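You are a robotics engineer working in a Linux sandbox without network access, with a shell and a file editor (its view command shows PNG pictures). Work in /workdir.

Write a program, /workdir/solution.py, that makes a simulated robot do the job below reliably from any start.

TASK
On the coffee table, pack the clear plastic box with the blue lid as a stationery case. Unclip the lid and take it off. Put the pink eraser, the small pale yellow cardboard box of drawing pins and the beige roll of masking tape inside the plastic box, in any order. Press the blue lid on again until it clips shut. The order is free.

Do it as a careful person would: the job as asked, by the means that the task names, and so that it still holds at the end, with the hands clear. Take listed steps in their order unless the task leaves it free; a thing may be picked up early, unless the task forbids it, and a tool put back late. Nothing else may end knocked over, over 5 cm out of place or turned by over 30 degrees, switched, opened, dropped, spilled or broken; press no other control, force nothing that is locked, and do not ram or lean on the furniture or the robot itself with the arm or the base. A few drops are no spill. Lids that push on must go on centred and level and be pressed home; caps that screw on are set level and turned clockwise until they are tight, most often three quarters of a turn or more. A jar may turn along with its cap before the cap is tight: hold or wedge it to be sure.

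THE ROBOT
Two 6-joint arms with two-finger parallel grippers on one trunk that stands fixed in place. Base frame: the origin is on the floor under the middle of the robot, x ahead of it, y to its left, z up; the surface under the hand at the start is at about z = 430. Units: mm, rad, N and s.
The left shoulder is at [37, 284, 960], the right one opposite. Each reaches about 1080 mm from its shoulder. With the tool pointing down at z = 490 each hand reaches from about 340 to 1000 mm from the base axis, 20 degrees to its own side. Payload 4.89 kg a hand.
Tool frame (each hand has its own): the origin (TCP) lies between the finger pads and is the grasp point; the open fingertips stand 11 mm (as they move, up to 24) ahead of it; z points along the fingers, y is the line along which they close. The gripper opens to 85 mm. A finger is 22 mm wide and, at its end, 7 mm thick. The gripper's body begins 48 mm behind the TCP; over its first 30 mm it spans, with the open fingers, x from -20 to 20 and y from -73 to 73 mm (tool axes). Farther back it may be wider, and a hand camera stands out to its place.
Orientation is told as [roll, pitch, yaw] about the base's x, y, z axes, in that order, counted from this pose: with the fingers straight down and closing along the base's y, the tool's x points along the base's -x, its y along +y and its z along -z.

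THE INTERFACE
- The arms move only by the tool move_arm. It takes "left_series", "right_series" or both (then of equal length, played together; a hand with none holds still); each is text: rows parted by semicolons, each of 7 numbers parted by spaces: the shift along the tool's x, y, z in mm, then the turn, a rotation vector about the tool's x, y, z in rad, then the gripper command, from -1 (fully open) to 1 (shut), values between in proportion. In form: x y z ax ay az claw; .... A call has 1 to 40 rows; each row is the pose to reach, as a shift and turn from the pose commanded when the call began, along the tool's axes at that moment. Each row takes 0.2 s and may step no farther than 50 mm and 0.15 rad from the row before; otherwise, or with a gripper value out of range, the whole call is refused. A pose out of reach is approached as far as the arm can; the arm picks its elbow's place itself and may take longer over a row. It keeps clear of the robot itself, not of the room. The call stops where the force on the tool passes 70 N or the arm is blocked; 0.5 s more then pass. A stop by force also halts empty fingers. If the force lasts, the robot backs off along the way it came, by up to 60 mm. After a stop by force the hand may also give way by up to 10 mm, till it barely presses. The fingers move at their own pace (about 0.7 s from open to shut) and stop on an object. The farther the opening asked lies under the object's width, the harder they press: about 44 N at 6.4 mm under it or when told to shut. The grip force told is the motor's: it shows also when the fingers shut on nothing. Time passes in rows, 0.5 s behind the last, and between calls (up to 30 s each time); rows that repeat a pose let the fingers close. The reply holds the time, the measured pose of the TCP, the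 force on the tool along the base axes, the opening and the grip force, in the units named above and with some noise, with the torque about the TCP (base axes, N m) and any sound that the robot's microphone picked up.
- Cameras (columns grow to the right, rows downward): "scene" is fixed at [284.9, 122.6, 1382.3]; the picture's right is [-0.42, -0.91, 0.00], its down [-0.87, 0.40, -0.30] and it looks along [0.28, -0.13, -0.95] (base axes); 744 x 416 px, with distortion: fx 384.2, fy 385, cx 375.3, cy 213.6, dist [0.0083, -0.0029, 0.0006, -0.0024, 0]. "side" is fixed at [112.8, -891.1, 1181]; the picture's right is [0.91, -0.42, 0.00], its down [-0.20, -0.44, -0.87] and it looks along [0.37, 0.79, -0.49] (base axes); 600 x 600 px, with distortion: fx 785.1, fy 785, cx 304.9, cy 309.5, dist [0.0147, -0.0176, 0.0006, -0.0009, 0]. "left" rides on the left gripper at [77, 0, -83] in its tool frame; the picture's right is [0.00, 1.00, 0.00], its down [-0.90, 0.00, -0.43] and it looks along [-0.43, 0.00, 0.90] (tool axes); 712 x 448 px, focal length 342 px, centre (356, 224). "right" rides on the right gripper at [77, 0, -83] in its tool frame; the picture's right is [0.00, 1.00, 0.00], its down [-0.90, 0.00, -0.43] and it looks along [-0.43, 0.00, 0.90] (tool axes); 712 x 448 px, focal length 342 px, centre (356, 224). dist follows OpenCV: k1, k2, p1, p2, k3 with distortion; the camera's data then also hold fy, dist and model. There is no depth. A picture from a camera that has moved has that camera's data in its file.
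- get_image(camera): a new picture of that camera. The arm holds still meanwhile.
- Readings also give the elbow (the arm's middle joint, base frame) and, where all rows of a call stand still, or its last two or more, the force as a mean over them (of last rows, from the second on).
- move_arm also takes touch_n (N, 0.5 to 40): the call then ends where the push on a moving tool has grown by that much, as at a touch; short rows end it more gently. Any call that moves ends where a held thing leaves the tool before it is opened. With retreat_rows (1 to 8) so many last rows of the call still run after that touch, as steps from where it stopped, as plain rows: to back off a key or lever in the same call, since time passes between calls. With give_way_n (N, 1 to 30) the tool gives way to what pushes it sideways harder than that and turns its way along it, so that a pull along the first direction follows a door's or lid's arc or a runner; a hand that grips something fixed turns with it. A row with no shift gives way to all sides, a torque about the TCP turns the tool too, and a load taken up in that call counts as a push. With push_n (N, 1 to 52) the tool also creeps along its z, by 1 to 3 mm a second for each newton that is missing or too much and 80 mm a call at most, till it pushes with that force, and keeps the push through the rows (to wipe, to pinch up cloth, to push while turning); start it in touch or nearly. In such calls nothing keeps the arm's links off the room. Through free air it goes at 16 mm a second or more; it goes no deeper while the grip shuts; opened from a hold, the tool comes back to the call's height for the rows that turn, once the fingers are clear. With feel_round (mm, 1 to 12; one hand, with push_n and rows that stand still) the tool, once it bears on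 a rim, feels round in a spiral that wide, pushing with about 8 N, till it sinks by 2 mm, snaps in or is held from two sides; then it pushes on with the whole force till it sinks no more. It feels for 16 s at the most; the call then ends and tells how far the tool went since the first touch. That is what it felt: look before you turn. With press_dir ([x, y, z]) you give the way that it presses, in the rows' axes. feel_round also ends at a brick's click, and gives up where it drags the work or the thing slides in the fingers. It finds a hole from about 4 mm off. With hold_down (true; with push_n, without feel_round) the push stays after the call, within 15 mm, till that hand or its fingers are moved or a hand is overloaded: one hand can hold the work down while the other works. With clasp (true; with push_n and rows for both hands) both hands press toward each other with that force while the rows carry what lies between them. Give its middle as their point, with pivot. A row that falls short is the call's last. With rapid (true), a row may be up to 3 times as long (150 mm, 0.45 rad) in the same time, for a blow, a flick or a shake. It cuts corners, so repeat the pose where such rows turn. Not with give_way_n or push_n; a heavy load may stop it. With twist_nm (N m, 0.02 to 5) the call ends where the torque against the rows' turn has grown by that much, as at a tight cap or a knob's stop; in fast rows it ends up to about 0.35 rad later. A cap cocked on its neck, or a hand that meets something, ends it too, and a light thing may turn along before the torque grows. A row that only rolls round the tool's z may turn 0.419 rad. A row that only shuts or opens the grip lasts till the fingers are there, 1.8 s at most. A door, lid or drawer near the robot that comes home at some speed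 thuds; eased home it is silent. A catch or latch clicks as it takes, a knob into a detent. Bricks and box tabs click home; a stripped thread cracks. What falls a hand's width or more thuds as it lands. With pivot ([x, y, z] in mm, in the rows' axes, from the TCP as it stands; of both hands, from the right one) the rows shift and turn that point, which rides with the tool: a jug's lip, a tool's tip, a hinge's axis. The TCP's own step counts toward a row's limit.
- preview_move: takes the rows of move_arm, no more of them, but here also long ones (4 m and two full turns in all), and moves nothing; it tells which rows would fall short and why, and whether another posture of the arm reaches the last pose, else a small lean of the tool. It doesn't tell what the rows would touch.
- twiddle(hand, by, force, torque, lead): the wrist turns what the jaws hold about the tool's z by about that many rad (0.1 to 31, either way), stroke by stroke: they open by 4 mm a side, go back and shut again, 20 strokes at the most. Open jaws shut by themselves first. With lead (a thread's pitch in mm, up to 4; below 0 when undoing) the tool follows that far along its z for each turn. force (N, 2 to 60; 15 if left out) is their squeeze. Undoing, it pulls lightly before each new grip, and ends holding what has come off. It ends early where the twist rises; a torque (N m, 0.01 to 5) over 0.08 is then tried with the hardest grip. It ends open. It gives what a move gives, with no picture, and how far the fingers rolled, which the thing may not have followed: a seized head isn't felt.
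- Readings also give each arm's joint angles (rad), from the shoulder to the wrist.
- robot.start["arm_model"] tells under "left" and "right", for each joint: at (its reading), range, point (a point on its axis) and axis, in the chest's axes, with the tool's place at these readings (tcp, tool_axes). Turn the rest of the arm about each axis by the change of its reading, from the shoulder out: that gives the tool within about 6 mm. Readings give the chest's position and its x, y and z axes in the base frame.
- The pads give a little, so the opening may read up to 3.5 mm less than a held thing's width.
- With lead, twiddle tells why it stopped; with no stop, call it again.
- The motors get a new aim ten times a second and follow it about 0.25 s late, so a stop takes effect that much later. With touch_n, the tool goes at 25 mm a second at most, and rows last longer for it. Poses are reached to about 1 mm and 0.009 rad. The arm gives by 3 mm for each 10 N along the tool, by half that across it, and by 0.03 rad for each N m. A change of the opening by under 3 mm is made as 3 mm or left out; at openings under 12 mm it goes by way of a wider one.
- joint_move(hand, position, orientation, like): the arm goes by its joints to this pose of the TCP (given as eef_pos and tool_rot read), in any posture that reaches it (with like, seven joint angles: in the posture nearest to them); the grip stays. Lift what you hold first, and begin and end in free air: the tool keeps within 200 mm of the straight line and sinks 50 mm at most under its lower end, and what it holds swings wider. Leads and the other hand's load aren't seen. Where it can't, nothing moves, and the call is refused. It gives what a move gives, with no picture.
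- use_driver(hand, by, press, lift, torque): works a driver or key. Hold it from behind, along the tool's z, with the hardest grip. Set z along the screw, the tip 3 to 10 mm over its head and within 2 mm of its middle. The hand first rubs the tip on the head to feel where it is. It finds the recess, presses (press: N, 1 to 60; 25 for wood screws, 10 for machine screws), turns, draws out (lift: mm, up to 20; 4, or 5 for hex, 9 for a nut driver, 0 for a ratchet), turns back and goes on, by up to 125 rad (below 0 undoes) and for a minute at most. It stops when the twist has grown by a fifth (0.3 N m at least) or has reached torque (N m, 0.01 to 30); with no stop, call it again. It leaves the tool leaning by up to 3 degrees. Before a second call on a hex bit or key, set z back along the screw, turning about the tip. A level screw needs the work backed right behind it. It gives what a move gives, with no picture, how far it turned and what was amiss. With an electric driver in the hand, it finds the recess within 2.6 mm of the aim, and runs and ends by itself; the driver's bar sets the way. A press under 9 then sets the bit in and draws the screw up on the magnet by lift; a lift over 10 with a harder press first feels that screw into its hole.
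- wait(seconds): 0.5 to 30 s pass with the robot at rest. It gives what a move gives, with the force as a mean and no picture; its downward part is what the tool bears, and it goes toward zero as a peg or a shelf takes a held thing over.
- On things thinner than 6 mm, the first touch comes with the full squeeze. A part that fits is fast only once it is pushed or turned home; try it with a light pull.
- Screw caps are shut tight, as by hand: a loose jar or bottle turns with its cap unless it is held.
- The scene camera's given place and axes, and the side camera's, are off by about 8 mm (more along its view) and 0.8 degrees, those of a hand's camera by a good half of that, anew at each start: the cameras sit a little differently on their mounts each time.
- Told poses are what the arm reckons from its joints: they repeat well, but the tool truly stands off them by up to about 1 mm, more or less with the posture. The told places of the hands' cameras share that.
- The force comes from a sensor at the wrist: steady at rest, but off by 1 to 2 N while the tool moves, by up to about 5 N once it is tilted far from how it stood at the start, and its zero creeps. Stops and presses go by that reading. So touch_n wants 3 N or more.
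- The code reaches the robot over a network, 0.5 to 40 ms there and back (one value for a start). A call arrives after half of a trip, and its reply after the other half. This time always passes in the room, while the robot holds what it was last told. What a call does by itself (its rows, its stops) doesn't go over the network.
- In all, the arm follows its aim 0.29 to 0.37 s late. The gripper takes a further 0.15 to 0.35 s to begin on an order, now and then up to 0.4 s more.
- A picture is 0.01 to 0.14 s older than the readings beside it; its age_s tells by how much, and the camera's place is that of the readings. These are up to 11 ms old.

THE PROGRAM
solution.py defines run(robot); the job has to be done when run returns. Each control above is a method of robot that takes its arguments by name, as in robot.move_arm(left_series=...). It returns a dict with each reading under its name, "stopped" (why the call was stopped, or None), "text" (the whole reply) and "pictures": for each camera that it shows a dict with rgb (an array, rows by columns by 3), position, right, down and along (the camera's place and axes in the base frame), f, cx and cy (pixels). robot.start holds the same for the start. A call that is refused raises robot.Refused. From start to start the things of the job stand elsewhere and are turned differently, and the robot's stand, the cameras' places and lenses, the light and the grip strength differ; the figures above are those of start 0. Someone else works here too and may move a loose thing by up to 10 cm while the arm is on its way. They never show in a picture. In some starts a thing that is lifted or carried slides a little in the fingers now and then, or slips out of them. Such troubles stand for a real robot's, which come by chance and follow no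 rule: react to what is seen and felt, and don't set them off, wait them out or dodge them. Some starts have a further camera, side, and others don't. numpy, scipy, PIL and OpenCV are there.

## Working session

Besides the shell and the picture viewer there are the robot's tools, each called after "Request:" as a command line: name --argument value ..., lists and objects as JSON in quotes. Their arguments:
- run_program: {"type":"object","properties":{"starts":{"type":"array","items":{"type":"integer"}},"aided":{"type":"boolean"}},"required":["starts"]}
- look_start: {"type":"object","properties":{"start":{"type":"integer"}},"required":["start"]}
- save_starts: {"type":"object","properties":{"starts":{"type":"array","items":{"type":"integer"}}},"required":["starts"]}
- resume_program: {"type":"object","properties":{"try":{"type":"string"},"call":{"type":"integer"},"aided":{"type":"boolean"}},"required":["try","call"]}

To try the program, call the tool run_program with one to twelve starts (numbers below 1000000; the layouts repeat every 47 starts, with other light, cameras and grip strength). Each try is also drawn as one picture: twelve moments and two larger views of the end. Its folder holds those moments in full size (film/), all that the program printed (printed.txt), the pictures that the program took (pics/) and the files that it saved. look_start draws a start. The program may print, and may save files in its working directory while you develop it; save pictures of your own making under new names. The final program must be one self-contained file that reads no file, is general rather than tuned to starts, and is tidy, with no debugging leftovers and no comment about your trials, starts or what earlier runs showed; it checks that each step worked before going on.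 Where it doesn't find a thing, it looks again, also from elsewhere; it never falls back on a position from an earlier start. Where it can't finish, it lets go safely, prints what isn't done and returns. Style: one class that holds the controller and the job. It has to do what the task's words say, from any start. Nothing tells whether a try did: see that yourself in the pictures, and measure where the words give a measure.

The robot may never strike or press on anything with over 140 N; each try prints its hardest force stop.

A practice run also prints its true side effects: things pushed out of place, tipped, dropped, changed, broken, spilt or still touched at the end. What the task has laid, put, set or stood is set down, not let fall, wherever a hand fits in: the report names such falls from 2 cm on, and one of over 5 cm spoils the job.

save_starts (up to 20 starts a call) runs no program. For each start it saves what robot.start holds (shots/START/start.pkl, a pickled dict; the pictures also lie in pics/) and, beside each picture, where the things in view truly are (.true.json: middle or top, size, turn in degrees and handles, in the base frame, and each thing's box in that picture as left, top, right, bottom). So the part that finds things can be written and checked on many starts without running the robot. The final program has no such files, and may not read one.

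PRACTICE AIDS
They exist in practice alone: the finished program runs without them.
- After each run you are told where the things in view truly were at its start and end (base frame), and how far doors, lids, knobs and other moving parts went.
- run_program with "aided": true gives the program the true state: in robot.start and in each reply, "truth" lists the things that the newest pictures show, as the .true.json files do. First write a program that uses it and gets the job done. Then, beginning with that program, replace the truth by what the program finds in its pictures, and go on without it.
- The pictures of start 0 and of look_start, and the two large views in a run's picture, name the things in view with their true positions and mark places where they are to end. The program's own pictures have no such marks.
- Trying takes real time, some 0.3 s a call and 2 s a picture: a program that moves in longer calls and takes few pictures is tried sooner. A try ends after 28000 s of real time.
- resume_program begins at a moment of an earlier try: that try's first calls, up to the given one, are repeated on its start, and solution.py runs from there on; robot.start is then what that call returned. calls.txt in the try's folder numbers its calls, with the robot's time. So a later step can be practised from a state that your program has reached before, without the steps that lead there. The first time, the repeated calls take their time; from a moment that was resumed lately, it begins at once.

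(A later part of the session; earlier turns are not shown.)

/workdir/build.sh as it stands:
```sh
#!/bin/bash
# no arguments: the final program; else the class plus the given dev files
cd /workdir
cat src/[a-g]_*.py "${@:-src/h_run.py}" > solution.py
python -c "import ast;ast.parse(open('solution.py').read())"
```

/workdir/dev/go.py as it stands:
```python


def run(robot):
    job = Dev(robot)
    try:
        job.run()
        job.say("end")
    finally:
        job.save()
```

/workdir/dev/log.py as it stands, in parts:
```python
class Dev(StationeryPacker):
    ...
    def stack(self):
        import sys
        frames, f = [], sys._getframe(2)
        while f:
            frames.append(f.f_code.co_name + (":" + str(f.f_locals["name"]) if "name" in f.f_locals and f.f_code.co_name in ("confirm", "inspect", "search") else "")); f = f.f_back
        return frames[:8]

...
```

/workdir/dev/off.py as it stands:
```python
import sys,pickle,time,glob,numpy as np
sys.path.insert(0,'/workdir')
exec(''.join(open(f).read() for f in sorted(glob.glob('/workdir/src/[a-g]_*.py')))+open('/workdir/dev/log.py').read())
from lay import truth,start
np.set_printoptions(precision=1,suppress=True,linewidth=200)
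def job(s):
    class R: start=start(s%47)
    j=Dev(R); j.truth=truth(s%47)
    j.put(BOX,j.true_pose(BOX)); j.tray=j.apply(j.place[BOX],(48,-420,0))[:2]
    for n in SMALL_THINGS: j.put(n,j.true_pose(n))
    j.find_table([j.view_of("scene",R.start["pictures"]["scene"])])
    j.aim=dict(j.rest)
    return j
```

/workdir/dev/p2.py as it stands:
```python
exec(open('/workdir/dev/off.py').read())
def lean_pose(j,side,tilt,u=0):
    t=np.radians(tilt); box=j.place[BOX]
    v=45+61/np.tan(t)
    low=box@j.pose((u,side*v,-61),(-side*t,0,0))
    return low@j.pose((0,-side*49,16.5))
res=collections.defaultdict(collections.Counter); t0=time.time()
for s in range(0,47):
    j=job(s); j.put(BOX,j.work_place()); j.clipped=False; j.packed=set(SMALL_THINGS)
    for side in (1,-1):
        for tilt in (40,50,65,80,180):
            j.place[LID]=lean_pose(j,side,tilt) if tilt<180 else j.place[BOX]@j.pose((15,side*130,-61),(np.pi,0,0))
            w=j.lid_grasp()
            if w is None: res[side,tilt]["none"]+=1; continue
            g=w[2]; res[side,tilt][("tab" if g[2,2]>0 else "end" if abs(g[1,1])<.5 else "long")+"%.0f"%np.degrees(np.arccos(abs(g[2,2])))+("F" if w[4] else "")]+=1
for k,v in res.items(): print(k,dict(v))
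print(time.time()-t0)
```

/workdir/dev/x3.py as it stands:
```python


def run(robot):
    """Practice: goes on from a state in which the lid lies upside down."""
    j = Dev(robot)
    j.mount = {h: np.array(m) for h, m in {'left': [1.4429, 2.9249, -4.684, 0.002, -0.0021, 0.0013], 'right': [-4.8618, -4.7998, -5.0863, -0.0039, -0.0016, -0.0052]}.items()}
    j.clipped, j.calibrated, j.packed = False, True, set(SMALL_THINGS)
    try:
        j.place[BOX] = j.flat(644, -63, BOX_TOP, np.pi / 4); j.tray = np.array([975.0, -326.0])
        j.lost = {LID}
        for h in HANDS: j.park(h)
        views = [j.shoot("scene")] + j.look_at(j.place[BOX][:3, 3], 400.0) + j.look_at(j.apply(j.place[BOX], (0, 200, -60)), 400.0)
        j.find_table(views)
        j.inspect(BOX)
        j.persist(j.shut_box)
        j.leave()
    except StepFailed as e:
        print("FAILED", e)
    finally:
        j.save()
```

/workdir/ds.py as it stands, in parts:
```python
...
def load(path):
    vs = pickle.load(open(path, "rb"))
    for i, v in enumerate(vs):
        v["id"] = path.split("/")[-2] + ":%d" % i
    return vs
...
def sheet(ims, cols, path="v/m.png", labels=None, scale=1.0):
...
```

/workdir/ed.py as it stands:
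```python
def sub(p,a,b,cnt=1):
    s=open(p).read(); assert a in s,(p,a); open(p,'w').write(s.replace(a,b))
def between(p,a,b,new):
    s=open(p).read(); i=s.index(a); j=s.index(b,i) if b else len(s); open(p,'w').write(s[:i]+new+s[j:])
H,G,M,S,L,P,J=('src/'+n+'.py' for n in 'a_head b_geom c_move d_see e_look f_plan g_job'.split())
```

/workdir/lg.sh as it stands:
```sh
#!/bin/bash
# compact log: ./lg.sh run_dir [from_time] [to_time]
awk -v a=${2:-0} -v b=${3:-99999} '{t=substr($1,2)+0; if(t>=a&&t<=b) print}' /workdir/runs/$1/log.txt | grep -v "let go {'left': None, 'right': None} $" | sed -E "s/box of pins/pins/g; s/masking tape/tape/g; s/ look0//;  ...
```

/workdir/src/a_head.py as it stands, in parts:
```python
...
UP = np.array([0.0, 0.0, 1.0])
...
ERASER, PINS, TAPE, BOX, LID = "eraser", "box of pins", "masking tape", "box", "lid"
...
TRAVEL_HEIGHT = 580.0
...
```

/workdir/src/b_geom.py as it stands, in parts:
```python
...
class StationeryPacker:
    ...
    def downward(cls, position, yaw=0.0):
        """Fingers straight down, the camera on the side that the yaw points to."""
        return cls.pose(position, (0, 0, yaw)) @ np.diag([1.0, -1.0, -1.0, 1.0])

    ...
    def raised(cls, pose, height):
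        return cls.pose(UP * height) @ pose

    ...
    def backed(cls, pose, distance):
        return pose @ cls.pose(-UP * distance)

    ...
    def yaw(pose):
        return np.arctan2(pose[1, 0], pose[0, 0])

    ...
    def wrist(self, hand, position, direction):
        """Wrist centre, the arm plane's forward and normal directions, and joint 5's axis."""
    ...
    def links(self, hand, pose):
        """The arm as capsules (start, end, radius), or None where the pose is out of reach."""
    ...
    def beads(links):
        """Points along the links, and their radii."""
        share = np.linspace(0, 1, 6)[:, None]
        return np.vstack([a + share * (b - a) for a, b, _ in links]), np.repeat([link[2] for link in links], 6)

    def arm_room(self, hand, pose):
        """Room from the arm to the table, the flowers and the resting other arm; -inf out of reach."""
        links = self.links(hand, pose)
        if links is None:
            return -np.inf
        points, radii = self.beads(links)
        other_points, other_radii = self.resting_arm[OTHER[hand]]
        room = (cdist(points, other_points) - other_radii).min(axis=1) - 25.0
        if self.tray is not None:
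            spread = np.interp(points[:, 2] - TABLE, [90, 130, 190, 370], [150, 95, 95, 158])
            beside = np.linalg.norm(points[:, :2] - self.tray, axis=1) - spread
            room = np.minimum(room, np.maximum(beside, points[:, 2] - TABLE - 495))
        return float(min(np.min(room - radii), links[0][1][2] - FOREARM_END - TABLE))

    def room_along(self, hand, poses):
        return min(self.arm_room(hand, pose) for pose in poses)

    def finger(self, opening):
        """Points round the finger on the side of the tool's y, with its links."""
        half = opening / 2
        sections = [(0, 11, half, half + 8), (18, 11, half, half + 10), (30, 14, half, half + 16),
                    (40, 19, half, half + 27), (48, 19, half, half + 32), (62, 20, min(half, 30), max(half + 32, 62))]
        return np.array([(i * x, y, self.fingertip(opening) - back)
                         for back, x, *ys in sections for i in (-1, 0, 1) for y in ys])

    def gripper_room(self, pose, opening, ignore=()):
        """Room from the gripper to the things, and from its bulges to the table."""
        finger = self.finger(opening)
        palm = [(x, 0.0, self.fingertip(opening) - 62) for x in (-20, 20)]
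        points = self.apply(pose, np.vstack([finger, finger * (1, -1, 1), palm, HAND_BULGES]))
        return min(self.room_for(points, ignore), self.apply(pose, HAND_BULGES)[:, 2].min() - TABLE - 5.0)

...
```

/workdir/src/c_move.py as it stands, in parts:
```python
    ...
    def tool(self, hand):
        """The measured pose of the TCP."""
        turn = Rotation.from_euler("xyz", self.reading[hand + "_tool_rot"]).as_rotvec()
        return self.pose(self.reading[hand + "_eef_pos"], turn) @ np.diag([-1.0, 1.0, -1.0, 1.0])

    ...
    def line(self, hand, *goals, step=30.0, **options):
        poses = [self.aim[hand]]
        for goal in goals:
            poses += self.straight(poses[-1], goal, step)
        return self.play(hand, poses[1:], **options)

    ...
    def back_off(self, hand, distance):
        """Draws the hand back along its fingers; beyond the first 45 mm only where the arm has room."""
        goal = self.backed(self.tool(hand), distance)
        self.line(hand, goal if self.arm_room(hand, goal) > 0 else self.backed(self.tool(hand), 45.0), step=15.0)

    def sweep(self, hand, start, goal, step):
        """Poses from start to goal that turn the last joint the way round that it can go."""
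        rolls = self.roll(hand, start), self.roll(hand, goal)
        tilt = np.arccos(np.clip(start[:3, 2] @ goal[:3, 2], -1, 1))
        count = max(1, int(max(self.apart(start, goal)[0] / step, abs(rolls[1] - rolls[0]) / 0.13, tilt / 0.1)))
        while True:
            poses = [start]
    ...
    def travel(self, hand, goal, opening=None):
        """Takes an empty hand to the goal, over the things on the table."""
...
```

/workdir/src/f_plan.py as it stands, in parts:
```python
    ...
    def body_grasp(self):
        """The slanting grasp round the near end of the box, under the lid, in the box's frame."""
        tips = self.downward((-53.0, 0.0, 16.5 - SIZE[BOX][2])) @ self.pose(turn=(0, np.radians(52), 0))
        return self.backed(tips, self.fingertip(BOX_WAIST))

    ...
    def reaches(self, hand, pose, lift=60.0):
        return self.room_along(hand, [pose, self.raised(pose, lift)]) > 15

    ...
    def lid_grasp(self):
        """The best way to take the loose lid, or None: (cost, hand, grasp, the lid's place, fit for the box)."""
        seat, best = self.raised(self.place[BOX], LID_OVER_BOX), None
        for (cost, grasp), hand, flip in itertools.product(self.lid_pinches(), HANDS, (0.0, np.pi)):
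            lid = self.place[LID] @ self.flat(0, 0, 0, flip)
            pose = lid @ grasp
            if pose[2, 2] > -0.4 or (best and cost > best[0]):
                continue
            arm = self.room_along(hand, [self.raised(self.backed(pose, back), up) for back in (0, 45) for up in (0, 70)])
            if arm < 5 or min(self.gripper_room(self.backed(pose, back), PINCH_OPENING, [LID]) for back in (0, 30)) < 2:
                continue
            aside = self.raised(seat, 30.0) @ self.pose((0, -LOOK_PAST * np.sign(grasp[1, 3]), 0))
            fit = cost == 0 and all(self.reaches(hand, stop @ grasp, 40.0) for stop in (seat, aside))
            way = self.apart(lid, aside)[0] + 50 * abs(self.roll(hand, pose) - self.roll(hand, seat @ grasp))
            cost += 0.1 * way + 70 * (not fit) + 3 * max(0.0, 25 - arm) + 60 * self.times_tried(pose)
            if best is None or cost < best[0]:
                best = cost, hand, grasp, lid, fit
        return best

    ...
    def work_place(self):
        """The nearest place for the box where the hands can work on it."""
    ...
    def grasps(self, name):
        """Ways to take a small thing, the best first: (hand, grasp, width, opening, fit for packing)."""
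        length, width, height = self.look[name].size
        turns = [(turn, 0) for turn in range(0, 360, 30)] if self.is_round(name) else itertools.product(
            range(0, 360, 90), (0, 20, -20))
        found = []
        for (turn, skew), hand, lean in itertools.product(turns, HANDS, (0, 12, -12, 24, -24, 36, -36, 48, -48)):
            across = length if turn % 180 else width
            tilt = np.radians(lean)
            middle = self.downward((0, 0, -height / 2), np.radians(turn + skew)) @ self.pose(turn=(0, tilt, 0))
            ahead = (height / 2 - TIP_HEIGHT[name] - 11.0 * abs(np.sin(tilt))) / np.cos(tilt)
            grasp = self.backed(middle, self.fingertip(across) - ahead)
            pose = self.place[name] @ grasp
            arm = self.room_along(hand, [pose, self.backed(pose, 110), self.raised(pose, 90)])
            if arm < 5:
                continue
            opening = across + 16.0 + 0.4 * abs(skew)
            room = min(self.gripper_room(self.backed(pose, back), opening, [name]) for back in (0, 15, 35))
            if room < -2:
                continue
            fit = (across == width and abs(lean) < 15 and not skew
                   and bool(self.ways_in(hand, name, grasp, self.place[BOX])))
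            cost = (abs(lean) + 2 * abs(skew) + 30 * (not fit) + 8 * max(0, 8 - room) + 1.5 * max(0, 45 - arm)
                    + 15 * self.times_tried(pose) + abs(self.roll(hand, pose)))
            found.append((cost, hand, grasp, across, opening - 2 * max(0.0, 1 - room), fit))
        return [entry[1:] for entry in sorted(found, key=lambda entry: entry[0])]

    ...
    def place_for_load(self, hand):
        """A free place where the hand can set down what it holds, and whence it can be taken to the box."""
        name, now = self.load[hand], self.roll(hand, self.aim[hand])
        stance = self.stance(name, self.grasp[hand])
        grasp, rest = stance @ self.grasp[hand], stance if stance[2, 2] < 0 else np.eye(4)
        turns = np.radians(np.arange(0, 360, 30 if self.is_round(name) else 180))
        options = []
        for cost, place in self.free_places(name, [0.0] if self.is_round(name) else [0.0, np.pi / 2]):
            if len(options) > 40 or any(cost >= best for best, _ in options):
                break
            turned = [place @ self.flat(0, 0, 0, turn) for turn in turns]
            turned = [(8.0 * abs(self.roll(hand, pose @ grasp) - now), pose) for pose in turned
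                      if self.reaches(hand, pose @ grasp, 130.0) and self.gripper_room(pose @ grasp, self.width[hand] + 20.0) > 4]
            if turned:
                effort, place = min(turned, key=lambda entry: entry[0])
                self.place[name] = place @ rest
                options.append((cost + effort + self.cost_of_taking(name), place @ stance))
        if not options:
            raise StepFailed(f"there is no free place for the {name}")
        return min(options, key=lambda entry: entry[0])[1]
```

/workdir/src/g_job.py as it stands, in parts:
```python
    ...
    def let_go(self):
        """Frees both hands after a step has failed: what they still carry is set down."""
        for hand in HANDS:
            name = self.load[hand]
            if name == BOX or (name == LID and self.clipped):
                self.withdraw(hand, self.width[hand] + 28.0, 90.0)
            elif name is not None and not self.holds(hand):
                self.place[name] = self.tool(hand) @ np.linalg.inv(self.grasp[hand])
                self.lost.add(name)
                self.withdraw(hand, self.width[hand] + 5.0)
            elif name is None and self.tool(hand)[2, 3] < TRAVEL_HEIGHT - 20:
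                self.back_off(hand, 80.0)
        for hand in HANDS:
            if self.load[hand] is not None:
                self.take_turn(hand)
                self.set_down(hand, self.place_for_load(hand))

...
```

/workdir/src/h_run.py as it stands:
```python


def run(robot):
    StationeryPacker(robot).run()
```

Request:
run_program --starts '[0]' --aided true

```text
start 0: the program ran to its end; ended at 20 s after 526 calls; force stops 0; side effects: none; picture: runs/028_start0/film.png
truly, at the start (base frame, mm): food box middle [644.0, -63.0, 460.0], turned -135.0 degrees; pink eraser middle [790.0, -119.0, 435.0], turned 116.0 degrees; drawing pin box middle [564.0, 16.0, 440.0], turned -146.0 degrees; masking tape roll middle [477.0, 157.0, 439.0], turned -19.0 degrees; tied bunch of tulips middle [940.0, -319.0, 678.0], turned -135.0 degrees; frosted candle glass middle [866.0, -365.0, 472.0], turned -135.0 degrees; glass jar with ribbon middle [940.0, -319.0, 521.0], turned -160.0 degrees; lid middle [644.0, -63.0, 489.0], turned -135.0 degrees; hearth-side leaf support middle [734.0, -214.0, 395.0], slid to 0.0 (shut 0.0, open 150.0); round silver tray middle [975.0, -326.0, 441.0], turned -135.0 degrees; hearth-side table leaf middle [629.0, -319.0, 298.0], turned to -0.0 degrees (shut 0.0, open 90.0); marble coaster middle [1053.0, -283.0, 462.0], turned -103.0 degrees
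truly, at the end (base frame, mm): food box middle [644.0, -63.0, 460.0], turned -135.0 degrees; pink eraser middle [790.0, -119.0, 435.0], turned 116.0 degrees; drawing pin box middle [564.0, 16.0, 440.0], turned -146.0 degrees; masking tape roll middle [477.0, 157.0, 439.0], turned -19.0 degrees; lid middle [644.0, -63.0, 489.0], turned -135.0 degrees; hearth-side leaf support middle [734.0, -214.0, 395.0], slid to 0.0 (shut 0.0, open 150.0); hearth-side table leaf middle [629.0, -319.0, 298.0], turned to -0.0 degrees (shut 0.0, open 90.0); frosted candle glass middle [866.0, -365.0, 472.0], turned -135.0 degrees; tied bunch of tulips middle [940.0, -319.0, 678.0], turned -135.0 degrees; glass jar with ribbon middle [940.0, -319.0, 521.0], turned -160.0 degrees
truly, parts that move: hearth-side leaf support slides from 0 (shut) to 150 (open) mm: 0 at the start, 0 to 0 on the way, 0 at the end; hearth-side table leaf turns from 0 (shut) to 90 (open) degrees: -0 at the start, -0 to -0 on the way, -0 at the end
```

```bash
cd /workdir && cat > /tmp/x.py <<'E'
exec(open('/workdir/dev/off.py').read())
import re
out=pickle.load(open('runs/028_start0/prev.pkl','rb')); j=job(0)
print(collections.Counter(re.sub(r"[-\d.]+","#",t)[:150] for _,_,t in out).most_common(6))
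import matplotlib; matplotlib.use("Agg"); import matplotlib.pyplot as plt
f,ax=plt.subplots(1,3,figsize=(15,5))
for h,pose,t in out:
    s=1 if h=="right" else -1
    L=j.links(h,pose); bad="body" in t; other=("short" in t) and not bad
    c,fw,_,_=j.wrist(h,pose[:3,3],pose[:3,2]); p,r=j.beads(L); k=(p[:,0]-r).argmin()
    col="r" if bad else "y" if other else "g"
    ax[0].plot(p[k,1]*s,(p[:,0]-r)[k],"o",c=col,ms=3)
    ax[1].plot(np.degrees(np.arctan2(fw[1]*s,fw[0])),L[0][0][2],"o",c=col,ms=3)
    ax[2].plot(np.degrees(np.arctan2(fw[1]*s,fw[0])),(p[:,0]-r)[k],"o",c=col,ms=3)
plt.savefig("v/m.png",dpi=80)
E
python /tmp/x.py
```

```text
[('every row is in reach', 454), ("right hand would fall short: row # (row #: the arm would meet the robot's body; short by # mm and # rad; no clear posture reaches the last pose from h", 32), ("left hand would fall short: row # (row #: the arm would meet the robot's body; short by # mm and # rad; no clear posture reaches the last pose from he", 24), ('right hand would fall short: row # (row #: the arm would meet the other arm; short by # mm and # rad; no clear posture reaches the last pose from here', 5), ("right hand would fall short: row # (row #: the arm would meet the robot's body; short by # mm and # rad; another posture of the arm reaches the last p", 2), ('left hand would fall short: row # (row #: the arm would meet the other arm; short by # mm and # rad; no clear posture reaches the last pose from here;', 1)]Traceback (most recent call last):
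  File "/tmp/x.py", line 5, in <module>
    import matplotlib; matplotlib.use("Agg"); import matplotlib.pyplot as plt
    ^^^^^^^^^^^^^^^^^
ModuleNotFoundError: No module named 'matplotlib'
```

View /workdir/v/m.png

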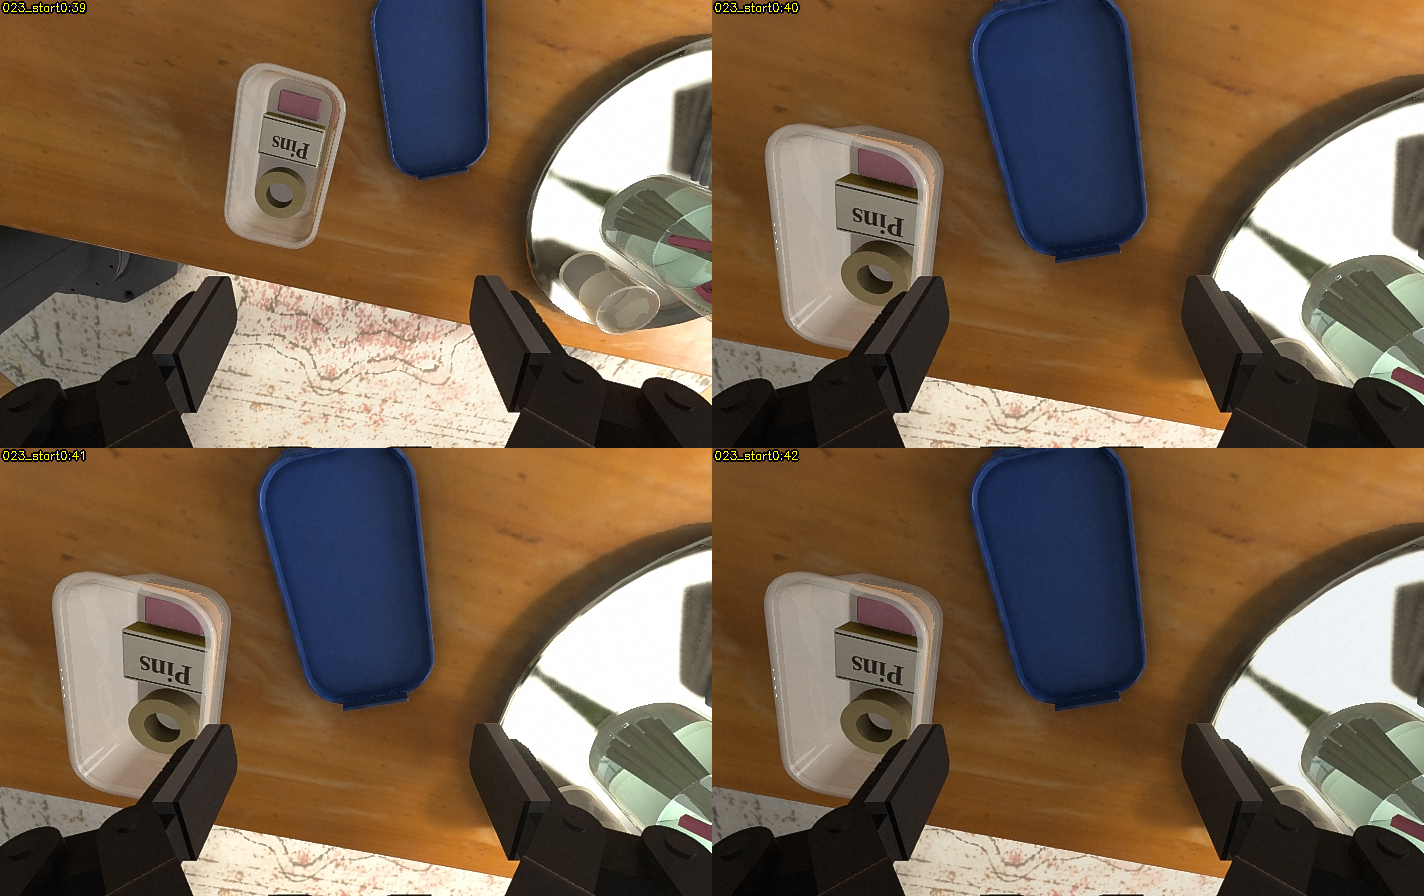

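```bash
cd /workdir && cat > /tmp/x.py <<'E'
exec(open('/workdir/dev/off.py').read())
out=pickle.load(open('runs/028_start0/prev.pkl','rb')); j=job(0)
D=[(j.beads(j.links(h,p)),"body" in t,h) for h,p,t in out if "other arm" not in t]
P=np.array([d[0][0] for d in D]); R=D[0][0][1]; bad=np.array([d[1] for d in D])
res=[]
for X,Y,Z0,Z1 in itertools.product(range(80,260,10),range(200,620,40),(0,600,700,750,800,850),(900,950,1000,1100,1400)):
    over=np.stack([P[...,0]-X,np.abs(P[...,1])-Y,np.maximum(Z0-P[...,2],P[...,2]-Z1)],-1)
    room=(np.linalg.norm(np.maximum(over,0),axis=-1)+np.minimum(over.max(-1),0)-R).min(1)
    res.append((np.sum((room<0)!=bad),np.sum((room>=0)&bad),X,Y,Z0,Z1,room[bad].max().round(),room[~bad].min().round()))
for r in sorted(res)[:8]: print([int(x) for x in r])
print([[int(x) for x in r] for r in sorted(res) if r[1]==0][:4])
E
python /tmp/x.py
```

```text
[28, 8, 160, 520, 700, 900, 116, -60]
[28, 8, 160, 560, 700, 900, 116, -60]
[28, 8, 160, 600, 700, 900, 116, -60]
[28, 15, 130, 440, 600, 900, 146, -30]
[28, 15, 130, 440, 600, 950, 146, -39]
[28, 15, 130, 440, 600, 1000, 146, -39]
[28, 15, 130, 440, 600, 1100, 121, -39]
[28, 15, 130, 440, 600, 1400, 112, -39]
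[[356, 0, 250, 360, 600, 1400, -8, -159], [362, 0, 250, 400, 600, 1400, -8, -159], [367, 0, 250, 360, 0, 1400, -8, -190], [368, 0, 250, 440, 600, 1400, -8, -159]]
```

```bash
cd /workdir && cat > /tmp/x.py <<'E'
exec(open('/workdir/dev/off.py').read())
import ds
out=pickle.load(open('runs/028_start0/prev.pkl','rb')); j=job(0)
ims=[np.full((400,400,3),255,np.uint8) for _ in range(3)]
rows=[]
for h,pose,t in out:
    if "other arm" in t: continue
    s=1 if h=="right" else -1
    L=j.links(h,pose); bad="body" in t
    c,fw,_,ax=j.wrist(h,pose[:3,3],pose[:3,2]); p,r=j.beads(L); k=(p[:,0]-r).argmin()
    pan=np.degrees(np.arctan2(fw[1]*s,fw[0])); el=L[0][0]; span=np.linalg.norm(L[1][1]-(60,-420*s,960))
    col=(255,0,0) if bad else (0,160,0)
    for im,(a,b) in zip(ims,[(p[k,1]*s/3+200,(p[:,0]-r)[k]+100),(pan*3+100,(el[2]-900)*0.7),(pan*3+100,span/2)]): cv2.circle(im,(int(a),int(b)),2,col,-1)
    if bad: rows.append((round(pan),round(el[2]),round(span),int(k),int((p[:,0]-r)[k]),int(p[k,1]*s),int(p[k,2])))
ds.sheet(ims,3,labels=["y/3+200 vs minx+100","pan*3+100 vs elbow z","pan vs span/2"])
print(sorted(rows))
E
python /tmp/x.py
```

```text
[(-109, 698, 309, 0, -86, -739, 698), (-45, 665, 400, 6, -80, -407, 578), (-44, 885, 293, 6, 51, -480, 708), (-39, 945, 290, 6, 82, -497, 723), (-25, 1009, 328, 6, 158, -506, 711), (-14, 873, 355, 6, 104, -460, 645), (-14, 1085, 279, 6, 168, -476, 777), (-7, 1090, 267, 6, 165, -457, 787), (-5, 896, 347, 12, 118, -294, 649), (-3, 1009, 267, 12, 122, -291, 761), (-2, 1001, 302, 12, 142, -290, 728), (-2, 1078, 275, 12, 156, -289, 777), (6, 1048, 281, 12, 129, -273, 761), (7, 1034, 283, 12, 121, -271, 755), (21, 1063, 277, 12, 92, -247, 766), (30, 1049, 368, 12, 132, -200, 707), (33, 933, 341, 12, 37, -246, 665), (36, 1015, 388, 12, 108, -189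, 666), (36, 1071, 337, 12, 94, -198, 724), (38, 1156, 301, 12, 90, -192, 791), (39, 978, 400, 12, 90, -190, 631), (40, 991, 357, 12, 54, -212, 678), (42, 1159, 404, 12, 159, -111, 762), (43, 1048, 378, 12, 90, -166, 681), (43, 1121, 426, 12, 153, -106, 733), (47, 1135, 338, 12, 72, -162, 760), (47, 1217, 531, 0, 241, -168, 1216), (49, 1182, 396, 12, 120, -95, 785), (52, 1191, 429, 12, 132, -53, 786), (52, 1306, 303, 12, 64, -142, 910), (53, 1118, 512, 12, 160, -5, 735), (53, 1211, 445, 12, 141, -32, 814), (54, 1082, 450, 12, 96, -81, 704), (54, 1179, 432, 12, 123, -50, 771), (54, 1231, 354, 12, 74, -109, 835), (55, 1139, 690, 0, 228, -98, 1139), (57, 1183, 422, 12, 93, -59, 789), (58, 1205, 434, 12, 97, -37, 807), (59, 1131, 468, 12, 90, -33, 742), (59, 1180, 467, 12, 102, -11, 788), (59, 1200, 378, 12, 56, -91, 799), (61, 1113, 454, 12, 66, -53, 715), (61, 1149, 475, 12, 85, -14, 753), (62, 1051, 406, 12, 13, -136, 682), (62, 1071, 468, 12, 55, -62, 682), (62, 1135, 529, 12, 110, 39, 759), (62, 1182, 391, 12, 44, -86, 788), (66, 1013, 524, 12, 45, -32, 608), (66, 1064, 615, 12, 105, 107, 693), (66, 1109, 591, 12, 104, 103, 732), (67, 964, 605, 12, 56, 24, 563), (68, 1036, 737, 12, 152, 261, 773), (68, 1053, 713, 12, 141, 234, 766), (69, 1153, 639, 12, 101, 185, 850), (70, 1140, 667, 12, 100, 217, 858), (71, 944, 614, 12, 25, 25, 539), (71, 999, 753, 12, 117, 267, 723), (72, 1144, 485, 12, 15, 0, 752), (73, 1060, 712, 12, 80, 242, 762)]
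```

View /workdir/v/m.png

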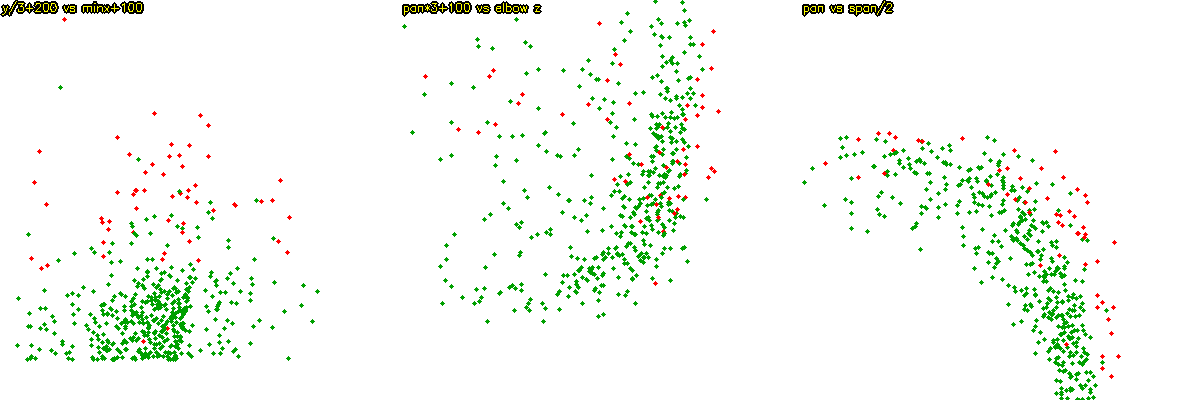

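```bash
cd /workdir && cat dev/p1.py; cat > /tmp/x.py <<'E'
from ed import *
sub(G,'''"""Room from the arm to the table, the flowers and the resting other arm; -inf out of reach."""''','''"""Room from the arm to the table, the trunk, the flowers and the resting other arm; -inf out of reach."""''')
sub(G,'''        if self.tray is not None:
            spread =''','''        room = np.minimum(room, points[:, 0] - np.interp(points[:, 2], [620, 740], [95, 150]))
        if self.tray is not None:
            spread =''')
sub(G,'''    def finger(self''','''    def room_to_work(self, hand, pose):
        """The arm's room at the pose and on the way from it up to the height of travel."""
        stops = [pose, self.backed(pose, 45.0)]
        return self.room_along(hand, stops + [self.raised(stop, max(0.0, TRAVEL_HEIGHT - stop[2, 3])) for stop in stops])

    def finger(self''')
sub(P,"self.room_along(hand, [self.raised(self.backed(pose, back), up) for back in (0, 45) for up in (0, 70)])","self.room_to_work(hand, pose)")
sub(P,"arm = self.room_along(hand, [pose, self.backed(pose, 110), self.raised(pose, 90)])","arm = self.room_to_work(hand, pose)")
sub(P,'''                      if self.reaches(hand, pose @ grasp, 130.0) and self.gripper_room(pose @ grasp, self.width[hand] + 20.0) > 4]''',
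'''                      if self.room_to_work(hand, pose @ grasp) > 15
                      and self.gripper_room(pose @ grasp, self.width[hand] + 20.0) > 4]''')
sub(M,'''        """Draws the hand back along its fingers; beyond the first 45 mm only where the arm has room."""
        goal = self.backed(self.tool(hand), distance)
        self.line(hand, goal if self.arm_room(hand, goal) > 0 else self.backed(self.tool(hand), 45.0), step=15.0)
''','''        """Draws the hand back along its fingers; beyond the first 45 mm only where the arm has room."""
        goal = self.backed(self.tool(hand), distance)
        self.line(hand, goal if self.arm_room(hand, goal) > 0 else self.backed(self.tool(hand), 45.0), step=15.0)

    def straighten(self, hand):
        """Points the fingers straight down, a little higher up, which frees an arm that leans too far."""
        goal = self.downward(self.tool(hand)[:3, 3] + 30.0 * UP, self.yaw(self.tool(hand)))
        if self.arm_room(hand, goal) > 0:
            self.line(hand, goal)
''')
sub(J,"                self.back_off(hand, 80.0)\n","                self.back_off(hand, 80.0)\n                self.straighten(hand)\n")
E
python /tmp/x.py; cat > /tmp/y.py <<'E'
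exec(open('/workdir/dev/off.py').read())
out=pickle.load(open('runs/028_start0/prev.pkl','rb')); j=job(0)
R=[]
for h,pose,t in out:
    if "other arm" in t: continue
    p,r=j.beads(j.links(h,pose)); R.append(((p[:,0]-np.interp(p[:,2],[620,740],[95,150])-r).min(),"body" in t))
R=np.array(R); print(np.sort(R[R[:,1]>0,0])[-12:], [(th,int(np.sum(R[R[:,1]==0,0]<th))) for th in (0,5,15)])
for s in range(47):
    j=job(s); b=j.work_place(); g=b@j.body_grasp()
    def rr(pose):
        p,r=j.beads(j.links("right",pose)); return (p[:,0]-np.interp(p[:,2],[620,740],[95,150])-r).min()
    m=min(rr(g),rr(j.backed(g,80)))
    if m<60 or b is not j.place[BOX]: print(s,"shift",(b-j.place[BOX])[:2,3],"trunk room %.0f"%m, "%.0f"%rr(j.backed(g,120)))
E
python /tmp/y.py; python dev/p2.py
```

```text
exec(open('/workdir/dev/off.py').read())
for s in range(int(sys.argv[1]),47,2):
    j=job(s); t0=time.time(); lid=j.place[LID]
    n=[(len(j.viewpoints(h,lid[:3,3],165.0)),sum(bool(j.viewpoints(h,t,330.0)) for t in j.apply(lid,[(a,140,-60),(-a,-140,-60)]))) for h,a in zip(HANDS,(90,-90))]
    try:
        wp=j.work_place()
    except StepFailed as e: print(s,e); continue
    out=f"{s} views {n} shift {wp[:2,3]-j.place[BOX][:2,3]} {j.slider(wp)} way {j.in_the_way(wp)}"
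    g=j.place[BOX]@j.body_grasp()
    r0=min(j.gripper_room(j.backed(g,b),OPEN,[BOX,LID]) for b in (0,20,40,60))
    for m in j.in_the_way(wp): j.lost.add(m)
    j.put(BOX,wp); g=wp@j.body_grasp()
    out+=" body room %.0f %.0f"%(r0,min(j.gripper_room(j.backed(g,b),OPEN,[BOX,LID]) for b in (0,20,40,60)))
    j.clipped=False; j.load["left"]=LID; j.grasp["left"]=j.rim_grasp(-25.0); j.width["left"]=RIM_WIDTH; j.aim["left"]=j.raised(j.place[LID]@j.grasp["left"],24)
    t1=time.time(); p=j.place_for_load("left"); t1=time.time()-t1
    j.load["left"]=None; j.place[LID]=p
    rel=np.linalg.inv(wp)@p
    lg=j.lid_grasps()
    out+=" lid %s y%.0f edge %.0f room %.0f way %.0f %s"%(rel[:2,3],np.degrees(j.yaw(rel)),j.edge_room(j.apply(p,j.outline(LID))),j.room_for(j.apply(p,j.outline(LID)),[LID]),lg[0][0] if lg else -1,lg[0][1][0] if lg else "")
    for m in SMALL_THINGS:
        if m in j.lost: continue
        o=j.grasps(m); out+=" | "+(o[0][0][0]+("" if o[0][-1] else " REGRASP") if o else "NONE"); j.packed.add(m)
    print(out,"%.1fs"%t1,flush=True)
[-1.7  2.6  6.8  6.9  8.1  9.7 12.6 15.9 18.7 21.9 78.  91.6] [(0, 17), (5, 20), (15, 26)]
8 shift [-30.   0.] trunk room 286 287
9 shift [-75. -90.] trunk room 285 288
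12 shift [0. 0.] trunk room 194 173
29 shift [-15.   0.] trunk room 214 194
36 shift [-75.  45.] trunk room 286 287
46 shift [0. 0.] trunk room 219 199
(1, 40) {'long0F': 47}
(1, 50) {'long0F': 47}
(1, 65) {'long0F': 47}
(1, 80) {'end20': 47}
(1, 180) {'tab60': 45, 'tab0': 2}
(-1, 40) {'long20': 45, 'end20': 2}
(-1, 50) {'long20': 38, 'long35': 5, 'end20': 3, 'end35': 1}
(-1, 65) {'end35': 46, 'end55': 1}
(-1, 80) {'end55': 46, 'none': 1}
(-1, 180) {'tab0': 47}
21.289762496948242
```

```bash
cd /workdir && sed -i 's/\[620, 740\], \[95, 150\]/[620, 740], [110, 170]/' src/b_geom.py && sed -i 's/j.rim_grasp(/j.lid_pinch(/; s/lg=j.lid_grasps()/lg=[j.lid_grasp()]/; s/lg\[0\]\[1\]\[0\] if lg else ""/lg[0][1][0]+("" if lg[0][4] else " UNFIT")/' dev/p1.py && (python dev/p1.py 0 > /tmp/a.txt & python dev/p1.py 1 > /tmp/b.txt; wait); sort -n /tmp/a.txt /tmp/b.txt | sed -E 's/views .* way \[/[/; s/ +/ /g' | cut -c1-130; cat > /tmp/y.py <<'E'
import pickle,ds,numpy as np,cv2,glob
ims=[];L=[]
for r in ["025_start0","025_start7","025_start9","025_start46","026_start1","026_start2","026_start12","026_start33"]:
    t,tray=pickle.load(open(f"runs/{r}/table.pkl","rb")); v=ds.load(f"runs/{r}/views.pkl")[20]
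    im=cv2.cvtColor(np.uint8(np.clip(t*1.5,0,200)+(t>0)*50),cv2.COLOR_GRAY2RGB)
    c=lambda p:(int((p[0]-750+800)/4),int((p[1]+800)/4))
    cv2.circle(im,c(tray),41,(255,0,0))
    for n,p in v["place"].items(): cv2.circle(im,c(p[:2,3]),4,(0,255,0) if n=="box" else (0,100,255),-1)
    ims.append(im[40:360,40:360]);L.append(r)
ds.sheet(ims,4,labels=L)
E
python /tmp/y.py
```

```text
0 [] body room 23 23 lid [ -75. -135.] y-0 edge 45 room 38 way 12 l | l | r | r 2.4s
1 [] body room 15 15 lid [ 60. -135.] y0 edge 76 room 41 way 11 l | l | l | r 0.9s
2 [] body room 12 12 lid [ 60. 150.] y-0 edge 143 room 56 way 11 l | r | r | r 1.6s
3 [] body room 8 8 lid [-15. 150.] y-0 edge 84 room 47 way 10 r | r | r | r 1.3s
4 [] body room 23 23 lid [120. 150.] y-0 edge 98 room 55 way 16 r | r | r | l 1.8s
5 [] body room 8 8 lid [ 0. 150.] y-0 edge 129 room 56 way 9 r | l | r | r 1.9s
6 [] body room 23 23 lid [-45. 150.] y-0 edge 162 room 49 way 10 l | l | l | l 1.7s
7 [] body room 23 23 lid [ 30. 135.] y-0 edge 36 room 38 way 9 l | l | r | l 1.6s
8 [] body room 21 9 lid [-60. 150.] y-0 edge 90 room 56 way 11 r | r | r | r 1.4s
9 [] body room 8 19 lid [-45. 255.] y90 edge 70 room 46 way 24 r | l | r | l REGRASP 1.9s
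10 ['eraser'] body room 17 17 lid [ 0. -135.] y-0 edge 76 room 41 way 8 l | l | r 1.5s
11 [] body room 23 23 lid [-135. 225.] y-0 edge 62 room 53 way 20 l | l | r | l 2.7s
12 [] body room 8 8 lid [-75. 135.] y-0 edge 23 room 36 way 11 l | l | l | r 2.0s
13 [] body room 23 23 lid [ 0. 150.] y-0 edge 115 room 56 way 10 r | r | r | l 1.5s
14 [] body room 17 17 lid [ 0. -135.] y-0 edge 67 room 41 way 8 l | l | r | l 1.5s
15 [] body room 23 23 lid [-15. 150.] y-0 edge 115 room 56 way 9 l | l | r | r 1.7s
16 [] body room 23 23 lid [-15. 135.] y-0 edge 61 room 41 way 8 l | l | l | l 1.3s
17 [] body room 23 23 lid [ 120. -150.] y-0 edge 42 room 55 way 15 l | l | r | l 1.5s
18 [] body room 23 23 lid [-150. 150.] y-0 edge 115 room 46 way 18 l | r | l REGRASP | r 2.3s
19 [] body room 23 23 lid [ 90. 150.] y-0 edge 81 room 54 way 13 l | l | r | r 1.6s
20 [] body room 23 23 lid [ 15. 135.] y-0 edge 162 room 32 way 9 l | l | r | r 1.7s
21 [] body room 23 23 lid [ -75. -150.] y-0 edge 75 room 56 way 12 l | l | r | r 1.2s
22 [] body room 8 8 lid [-15. 150.] y-0 edge 120 room 56 way 9 l | l | l | r 1.7s
23 [] body room 23 23 lid [ 15. -135.] y-0 edge 87 room 41 way 8 l | l | r | l 0.9s
24 ['masking tape'] body room 10 17 lid [ 60. 150.] y-0 edge 101 room 56 way 11 l | r | l 1.1s
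25 [] body room 17 17 lid [-15. 150.] y-0 edge 158 room 56 way 9 l | l | l | l 1.6s
26 [] body room 21 21 lid [ 45. -135.] y-0 edge 82 room 41 way 9 l | r | r | l REGRASP 1.6s
27 [] body room 22 22 lid [ 90. 150.] y-0 edge 121 room 53 way 14 r | r | r | r 1.3s
28 [] body room 23 23 lid [-90. 150.] y-0 edge 93 room 56 way 13 l | l | r | r 0.8s
29 [] body room 8 8 lid [ 90. -135.] y-0 edge 90 room 41 way 12 l | l | l | r REGRASP 0.6s
30 [] body room 23 23 lid [-30. 150.] y-0 edge 132 room 56 way 10 l | l | r REGRASP | l 1.7s
31 [] body room 8 8 lid [ 15. 150.] y-0 edge 97 room 56 way 9 l | l | l | r REGRASP 1.3s
32 ['box of pins'] body room 8 23 lid [-15. 150.] y-0 edge 168 room 56 way 9 l | l | r 1.9s
33 [] body room 23 23 lid [ 15. 150.] y-0 edge 101 room 53 way 10 r | l | r | r 1.4s
34 [] body room 17 17 lid [-90. 150.] y0 edge 112 room 56 way 13 r | l | r | r 1.9s
35 [] body room 23 23 lid [ 75. 135.] y-0 edge 143 room 40 way 12 l | l | r | r 1.2s
36 ['box of pins'] body room 23 23 lid [-90. 135.] y-0 edge 79 room 41 way 12 r | r | r 1.2s
37 ['box of pins'] body room 7 23 lid [ 0. 150.] y-0 edge 152 room 56 way 10 r | l | r 1.9s
38 [] body room 23 23 lid [-60. 135.] y-0 edge 21 room 41 way 10 l | l | l | l 1.9s
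39 [] body room 8 8 lid [ 90. 150.] y-0 edge 95 room 56 way 13 l | r | r | l 2.0s
40 [] body room 21 21 lid [ 15. -135.] y-0 edge 78 room 40 way 8 l | l | l | l 1.1s
41 [] body room 23 23 lid [ 0. 150.] y-0 edge 98 room 53 way 9 l | l | r REGRASP | l 0.6s
42 [] body room 17 17 lid [ 15. 150.] y-0 edge 58 room 50 way 9 l | l | r | l 0.7s
43 ['masking tape'] body room 10 23 lid [-15. 135.] y-0 edge 83 room 41 way 8 l | r | r 1.0s
44 [] body room 17 17 lid [-60. 135.] y-0 edge 61 room 41 way 10 l | l | r | r 0.9s
45 [] body room 15 15 lid [ 75. 150.] y-0 edge 95 room 48 way 12 r | r | r | r 0.7s
46 [] body room 21 23 lid [ 0. -135.] y-0 edge 69 room 41 way 8 l | l | r | l 1.9s
```

View /workdir/v/m.png

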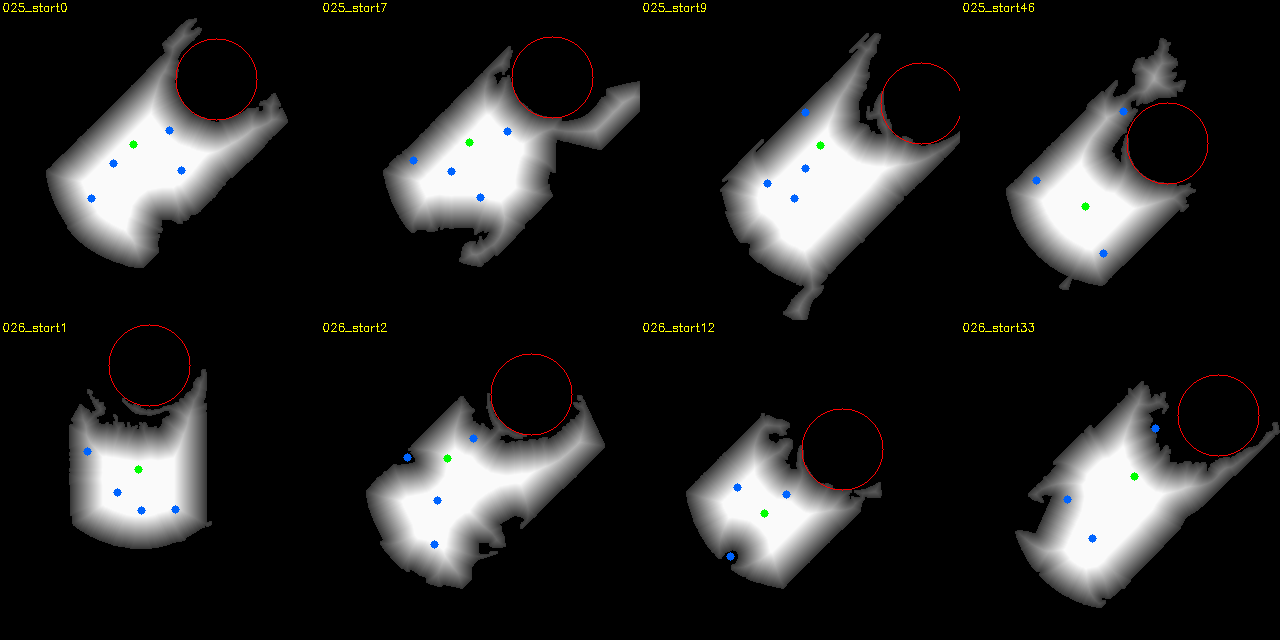

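```bash
cd /workdir && ./build.sh dev/log.py dev/x3.py
```

```text
(no output)
```

Request:
resume_program --try "023_start0" --call 151 --aided true

```text
start 0: the program ran to its end; ended at 470 s after 139 calls; force stops 0; side effects: none; picture: runs/029_start0/film.png
truly, at the start (base frame, mm): food box middle [644.0, -63.0, 460.0], turned -135.0 degrees; pink eraser middle [790.0, -119.0, 435.0], turned 116.0 degrees; drawing pin box middle [564.0, 16.0, 440.0], turned -146.0 degrees; masking tape roll middle [477.0, 157.0, 439.0], turned -19.0 degrees; tied bunch of tulips middle [940.0, -319.0, 678.0], turned -135.0 degrees; frosted candle glass middle [866.0, -365.0, 472.0], turned -135.0 degrees; glass jar with ribbon middle [940.0, -319.0, 521.0], turned -160.0 degrees; lid middle [644.0, -63.0, 489.0], turned -135.0 degrees; hearth-side leaf support middle [734.0, -214.0, 395.0], slid to 0.0 (shut 0.0, open 150.0); round silver tray middle [975.0, -326.0, 441.0], turned -135.0 degrees; hearth-side table leaf middle [629.0, -319.0, 298.0], turned to -0.0 degrees (shut 0.0, open 90.0); marble coaster middle [1053.0, -283.0, 462.0], turned -103.0 degrees
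truly, at the end (base frame, mm): food box middle [634.0, -65.0, 460.0], turned -135.0 degrees; pink eraser middle [669.0, -32.0, 439.0], turned 135.0 degrees; food box top [634.0, -65.0, 434.0], turned -135.0 degrees; drawing pin box middle [645.0, -55.0, 444.0], turned 135.0 degrees; masking tape roll middle [603.0, -95.0, 443.0], turned -53.0 degrees
truly, parts that move: hearth-side leaf support slides from 0 (shut) to 150 (open) mm: 0 at the start, 0 to 0 on the way, 0 at the end; hearth-side table leaf turns from 0 (shut) to 90 (open) degrees: -0 at the start, -0 to -0 on the way, -0 at the end
```

```bash
cd /workdir && ./lg.sh 029_start0 | grep -v "spot" | sed -E "s/'centre': //; s/'foot_top_z.*//" | head -40
```

```text
t254 STEP shut_box
t286 examined True v8 [793.3 -79. 428.9] tilt 179.6 {[794.0, -79.0, 438.0], 'yaw': -109.0, 'tilt': 180, 
t286 lid grasp left tab lean 0 fit False cost 548
t302 grip left lid gap 3.4 39.3
t302 set down lid [-30. 150.]
t308 lid in hand v11 changed by 1.0 0.058 [515.3 20.8 470. ] [514.0, 22.0, 478.0] [467.0, 488.0] 179
t319 lid grasp right tab lean 60 fit False cost 341
t337 grip right lid gap 3.4 39.2
t337 set down lid [30. 150.]
t347 lid in hand v15 changed by 1.3 0.039 [558.2 61.1 524.7] [552.0, 66.0, 520.0] [473.0, 567.0] 60
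t387 examined True v20 [530.3 93. 457.5] tilt 0.4 {[531.0, 92.0, 448.0], 'yaw': -134.0, 'tilt': 0, 
t387 lid grasp left long lean 0 fit True cost 13
t399 touch in pinch_lid left left 8.9 [560.8 63.3 475.4]
t402 grip left lid gap 12.2 43.9
t406 lid in hand v23 changed by 0.0 0.000 [570.6 5.1 531.7] [570.0, 5.0, 523.0] [513.0, 532.0] 1
t441 examined True v26 [633.2 -64.2 499. ] tilt 0.6 {[634.0, -65.0, 491.0], 'yaw': -135.0, 'tilt': 0, 
t452 touch in press_lid left left 5.1 [632.8 -63.9 518.9]
t461 heard: snap
```

View /workdir/runs/029_start0/film.png

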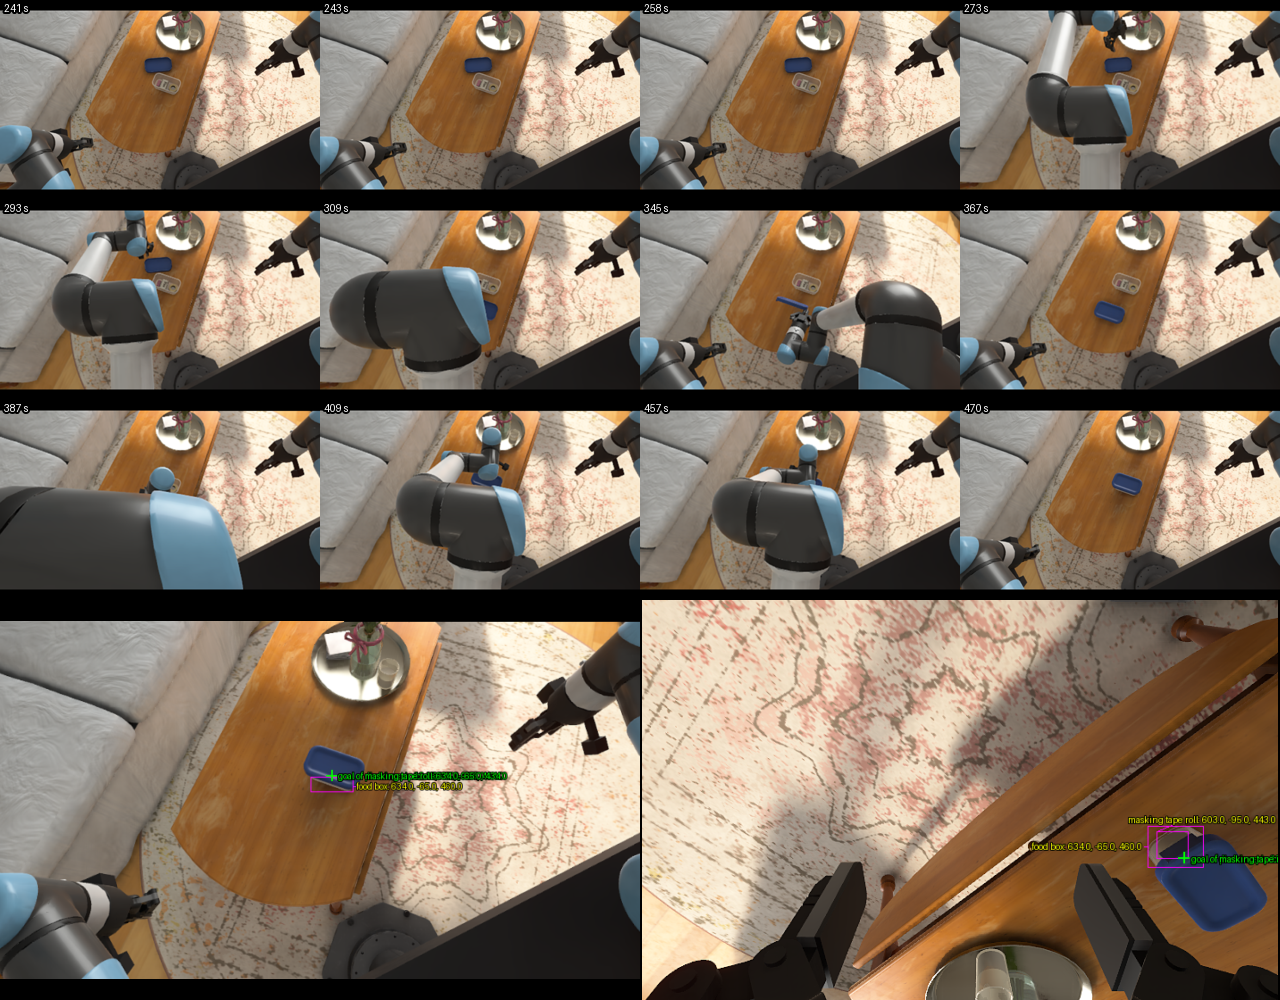

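```bash
cd /workdir && ./build.sh dev/log.py dev/go.py && python dev/mock.py 9 18 2>&1 | tail -4
```

```text
9 t310 pictures 59 clipped True {'masking tape': array([-131.,  -11.,  -39.]), 'eraser': array([-72., -11., -46.]), 'box of pins': array([-102.,  -11.,  -37.])} box moved 0
18 t262 pictures 45 clipped True {'masking tape': array([-14.,   0., -39.]), 'eraser': array([ 45.,  -0., -46.]), 'box of pins': array([ 15.,   0., -37.])} box moved 0
```

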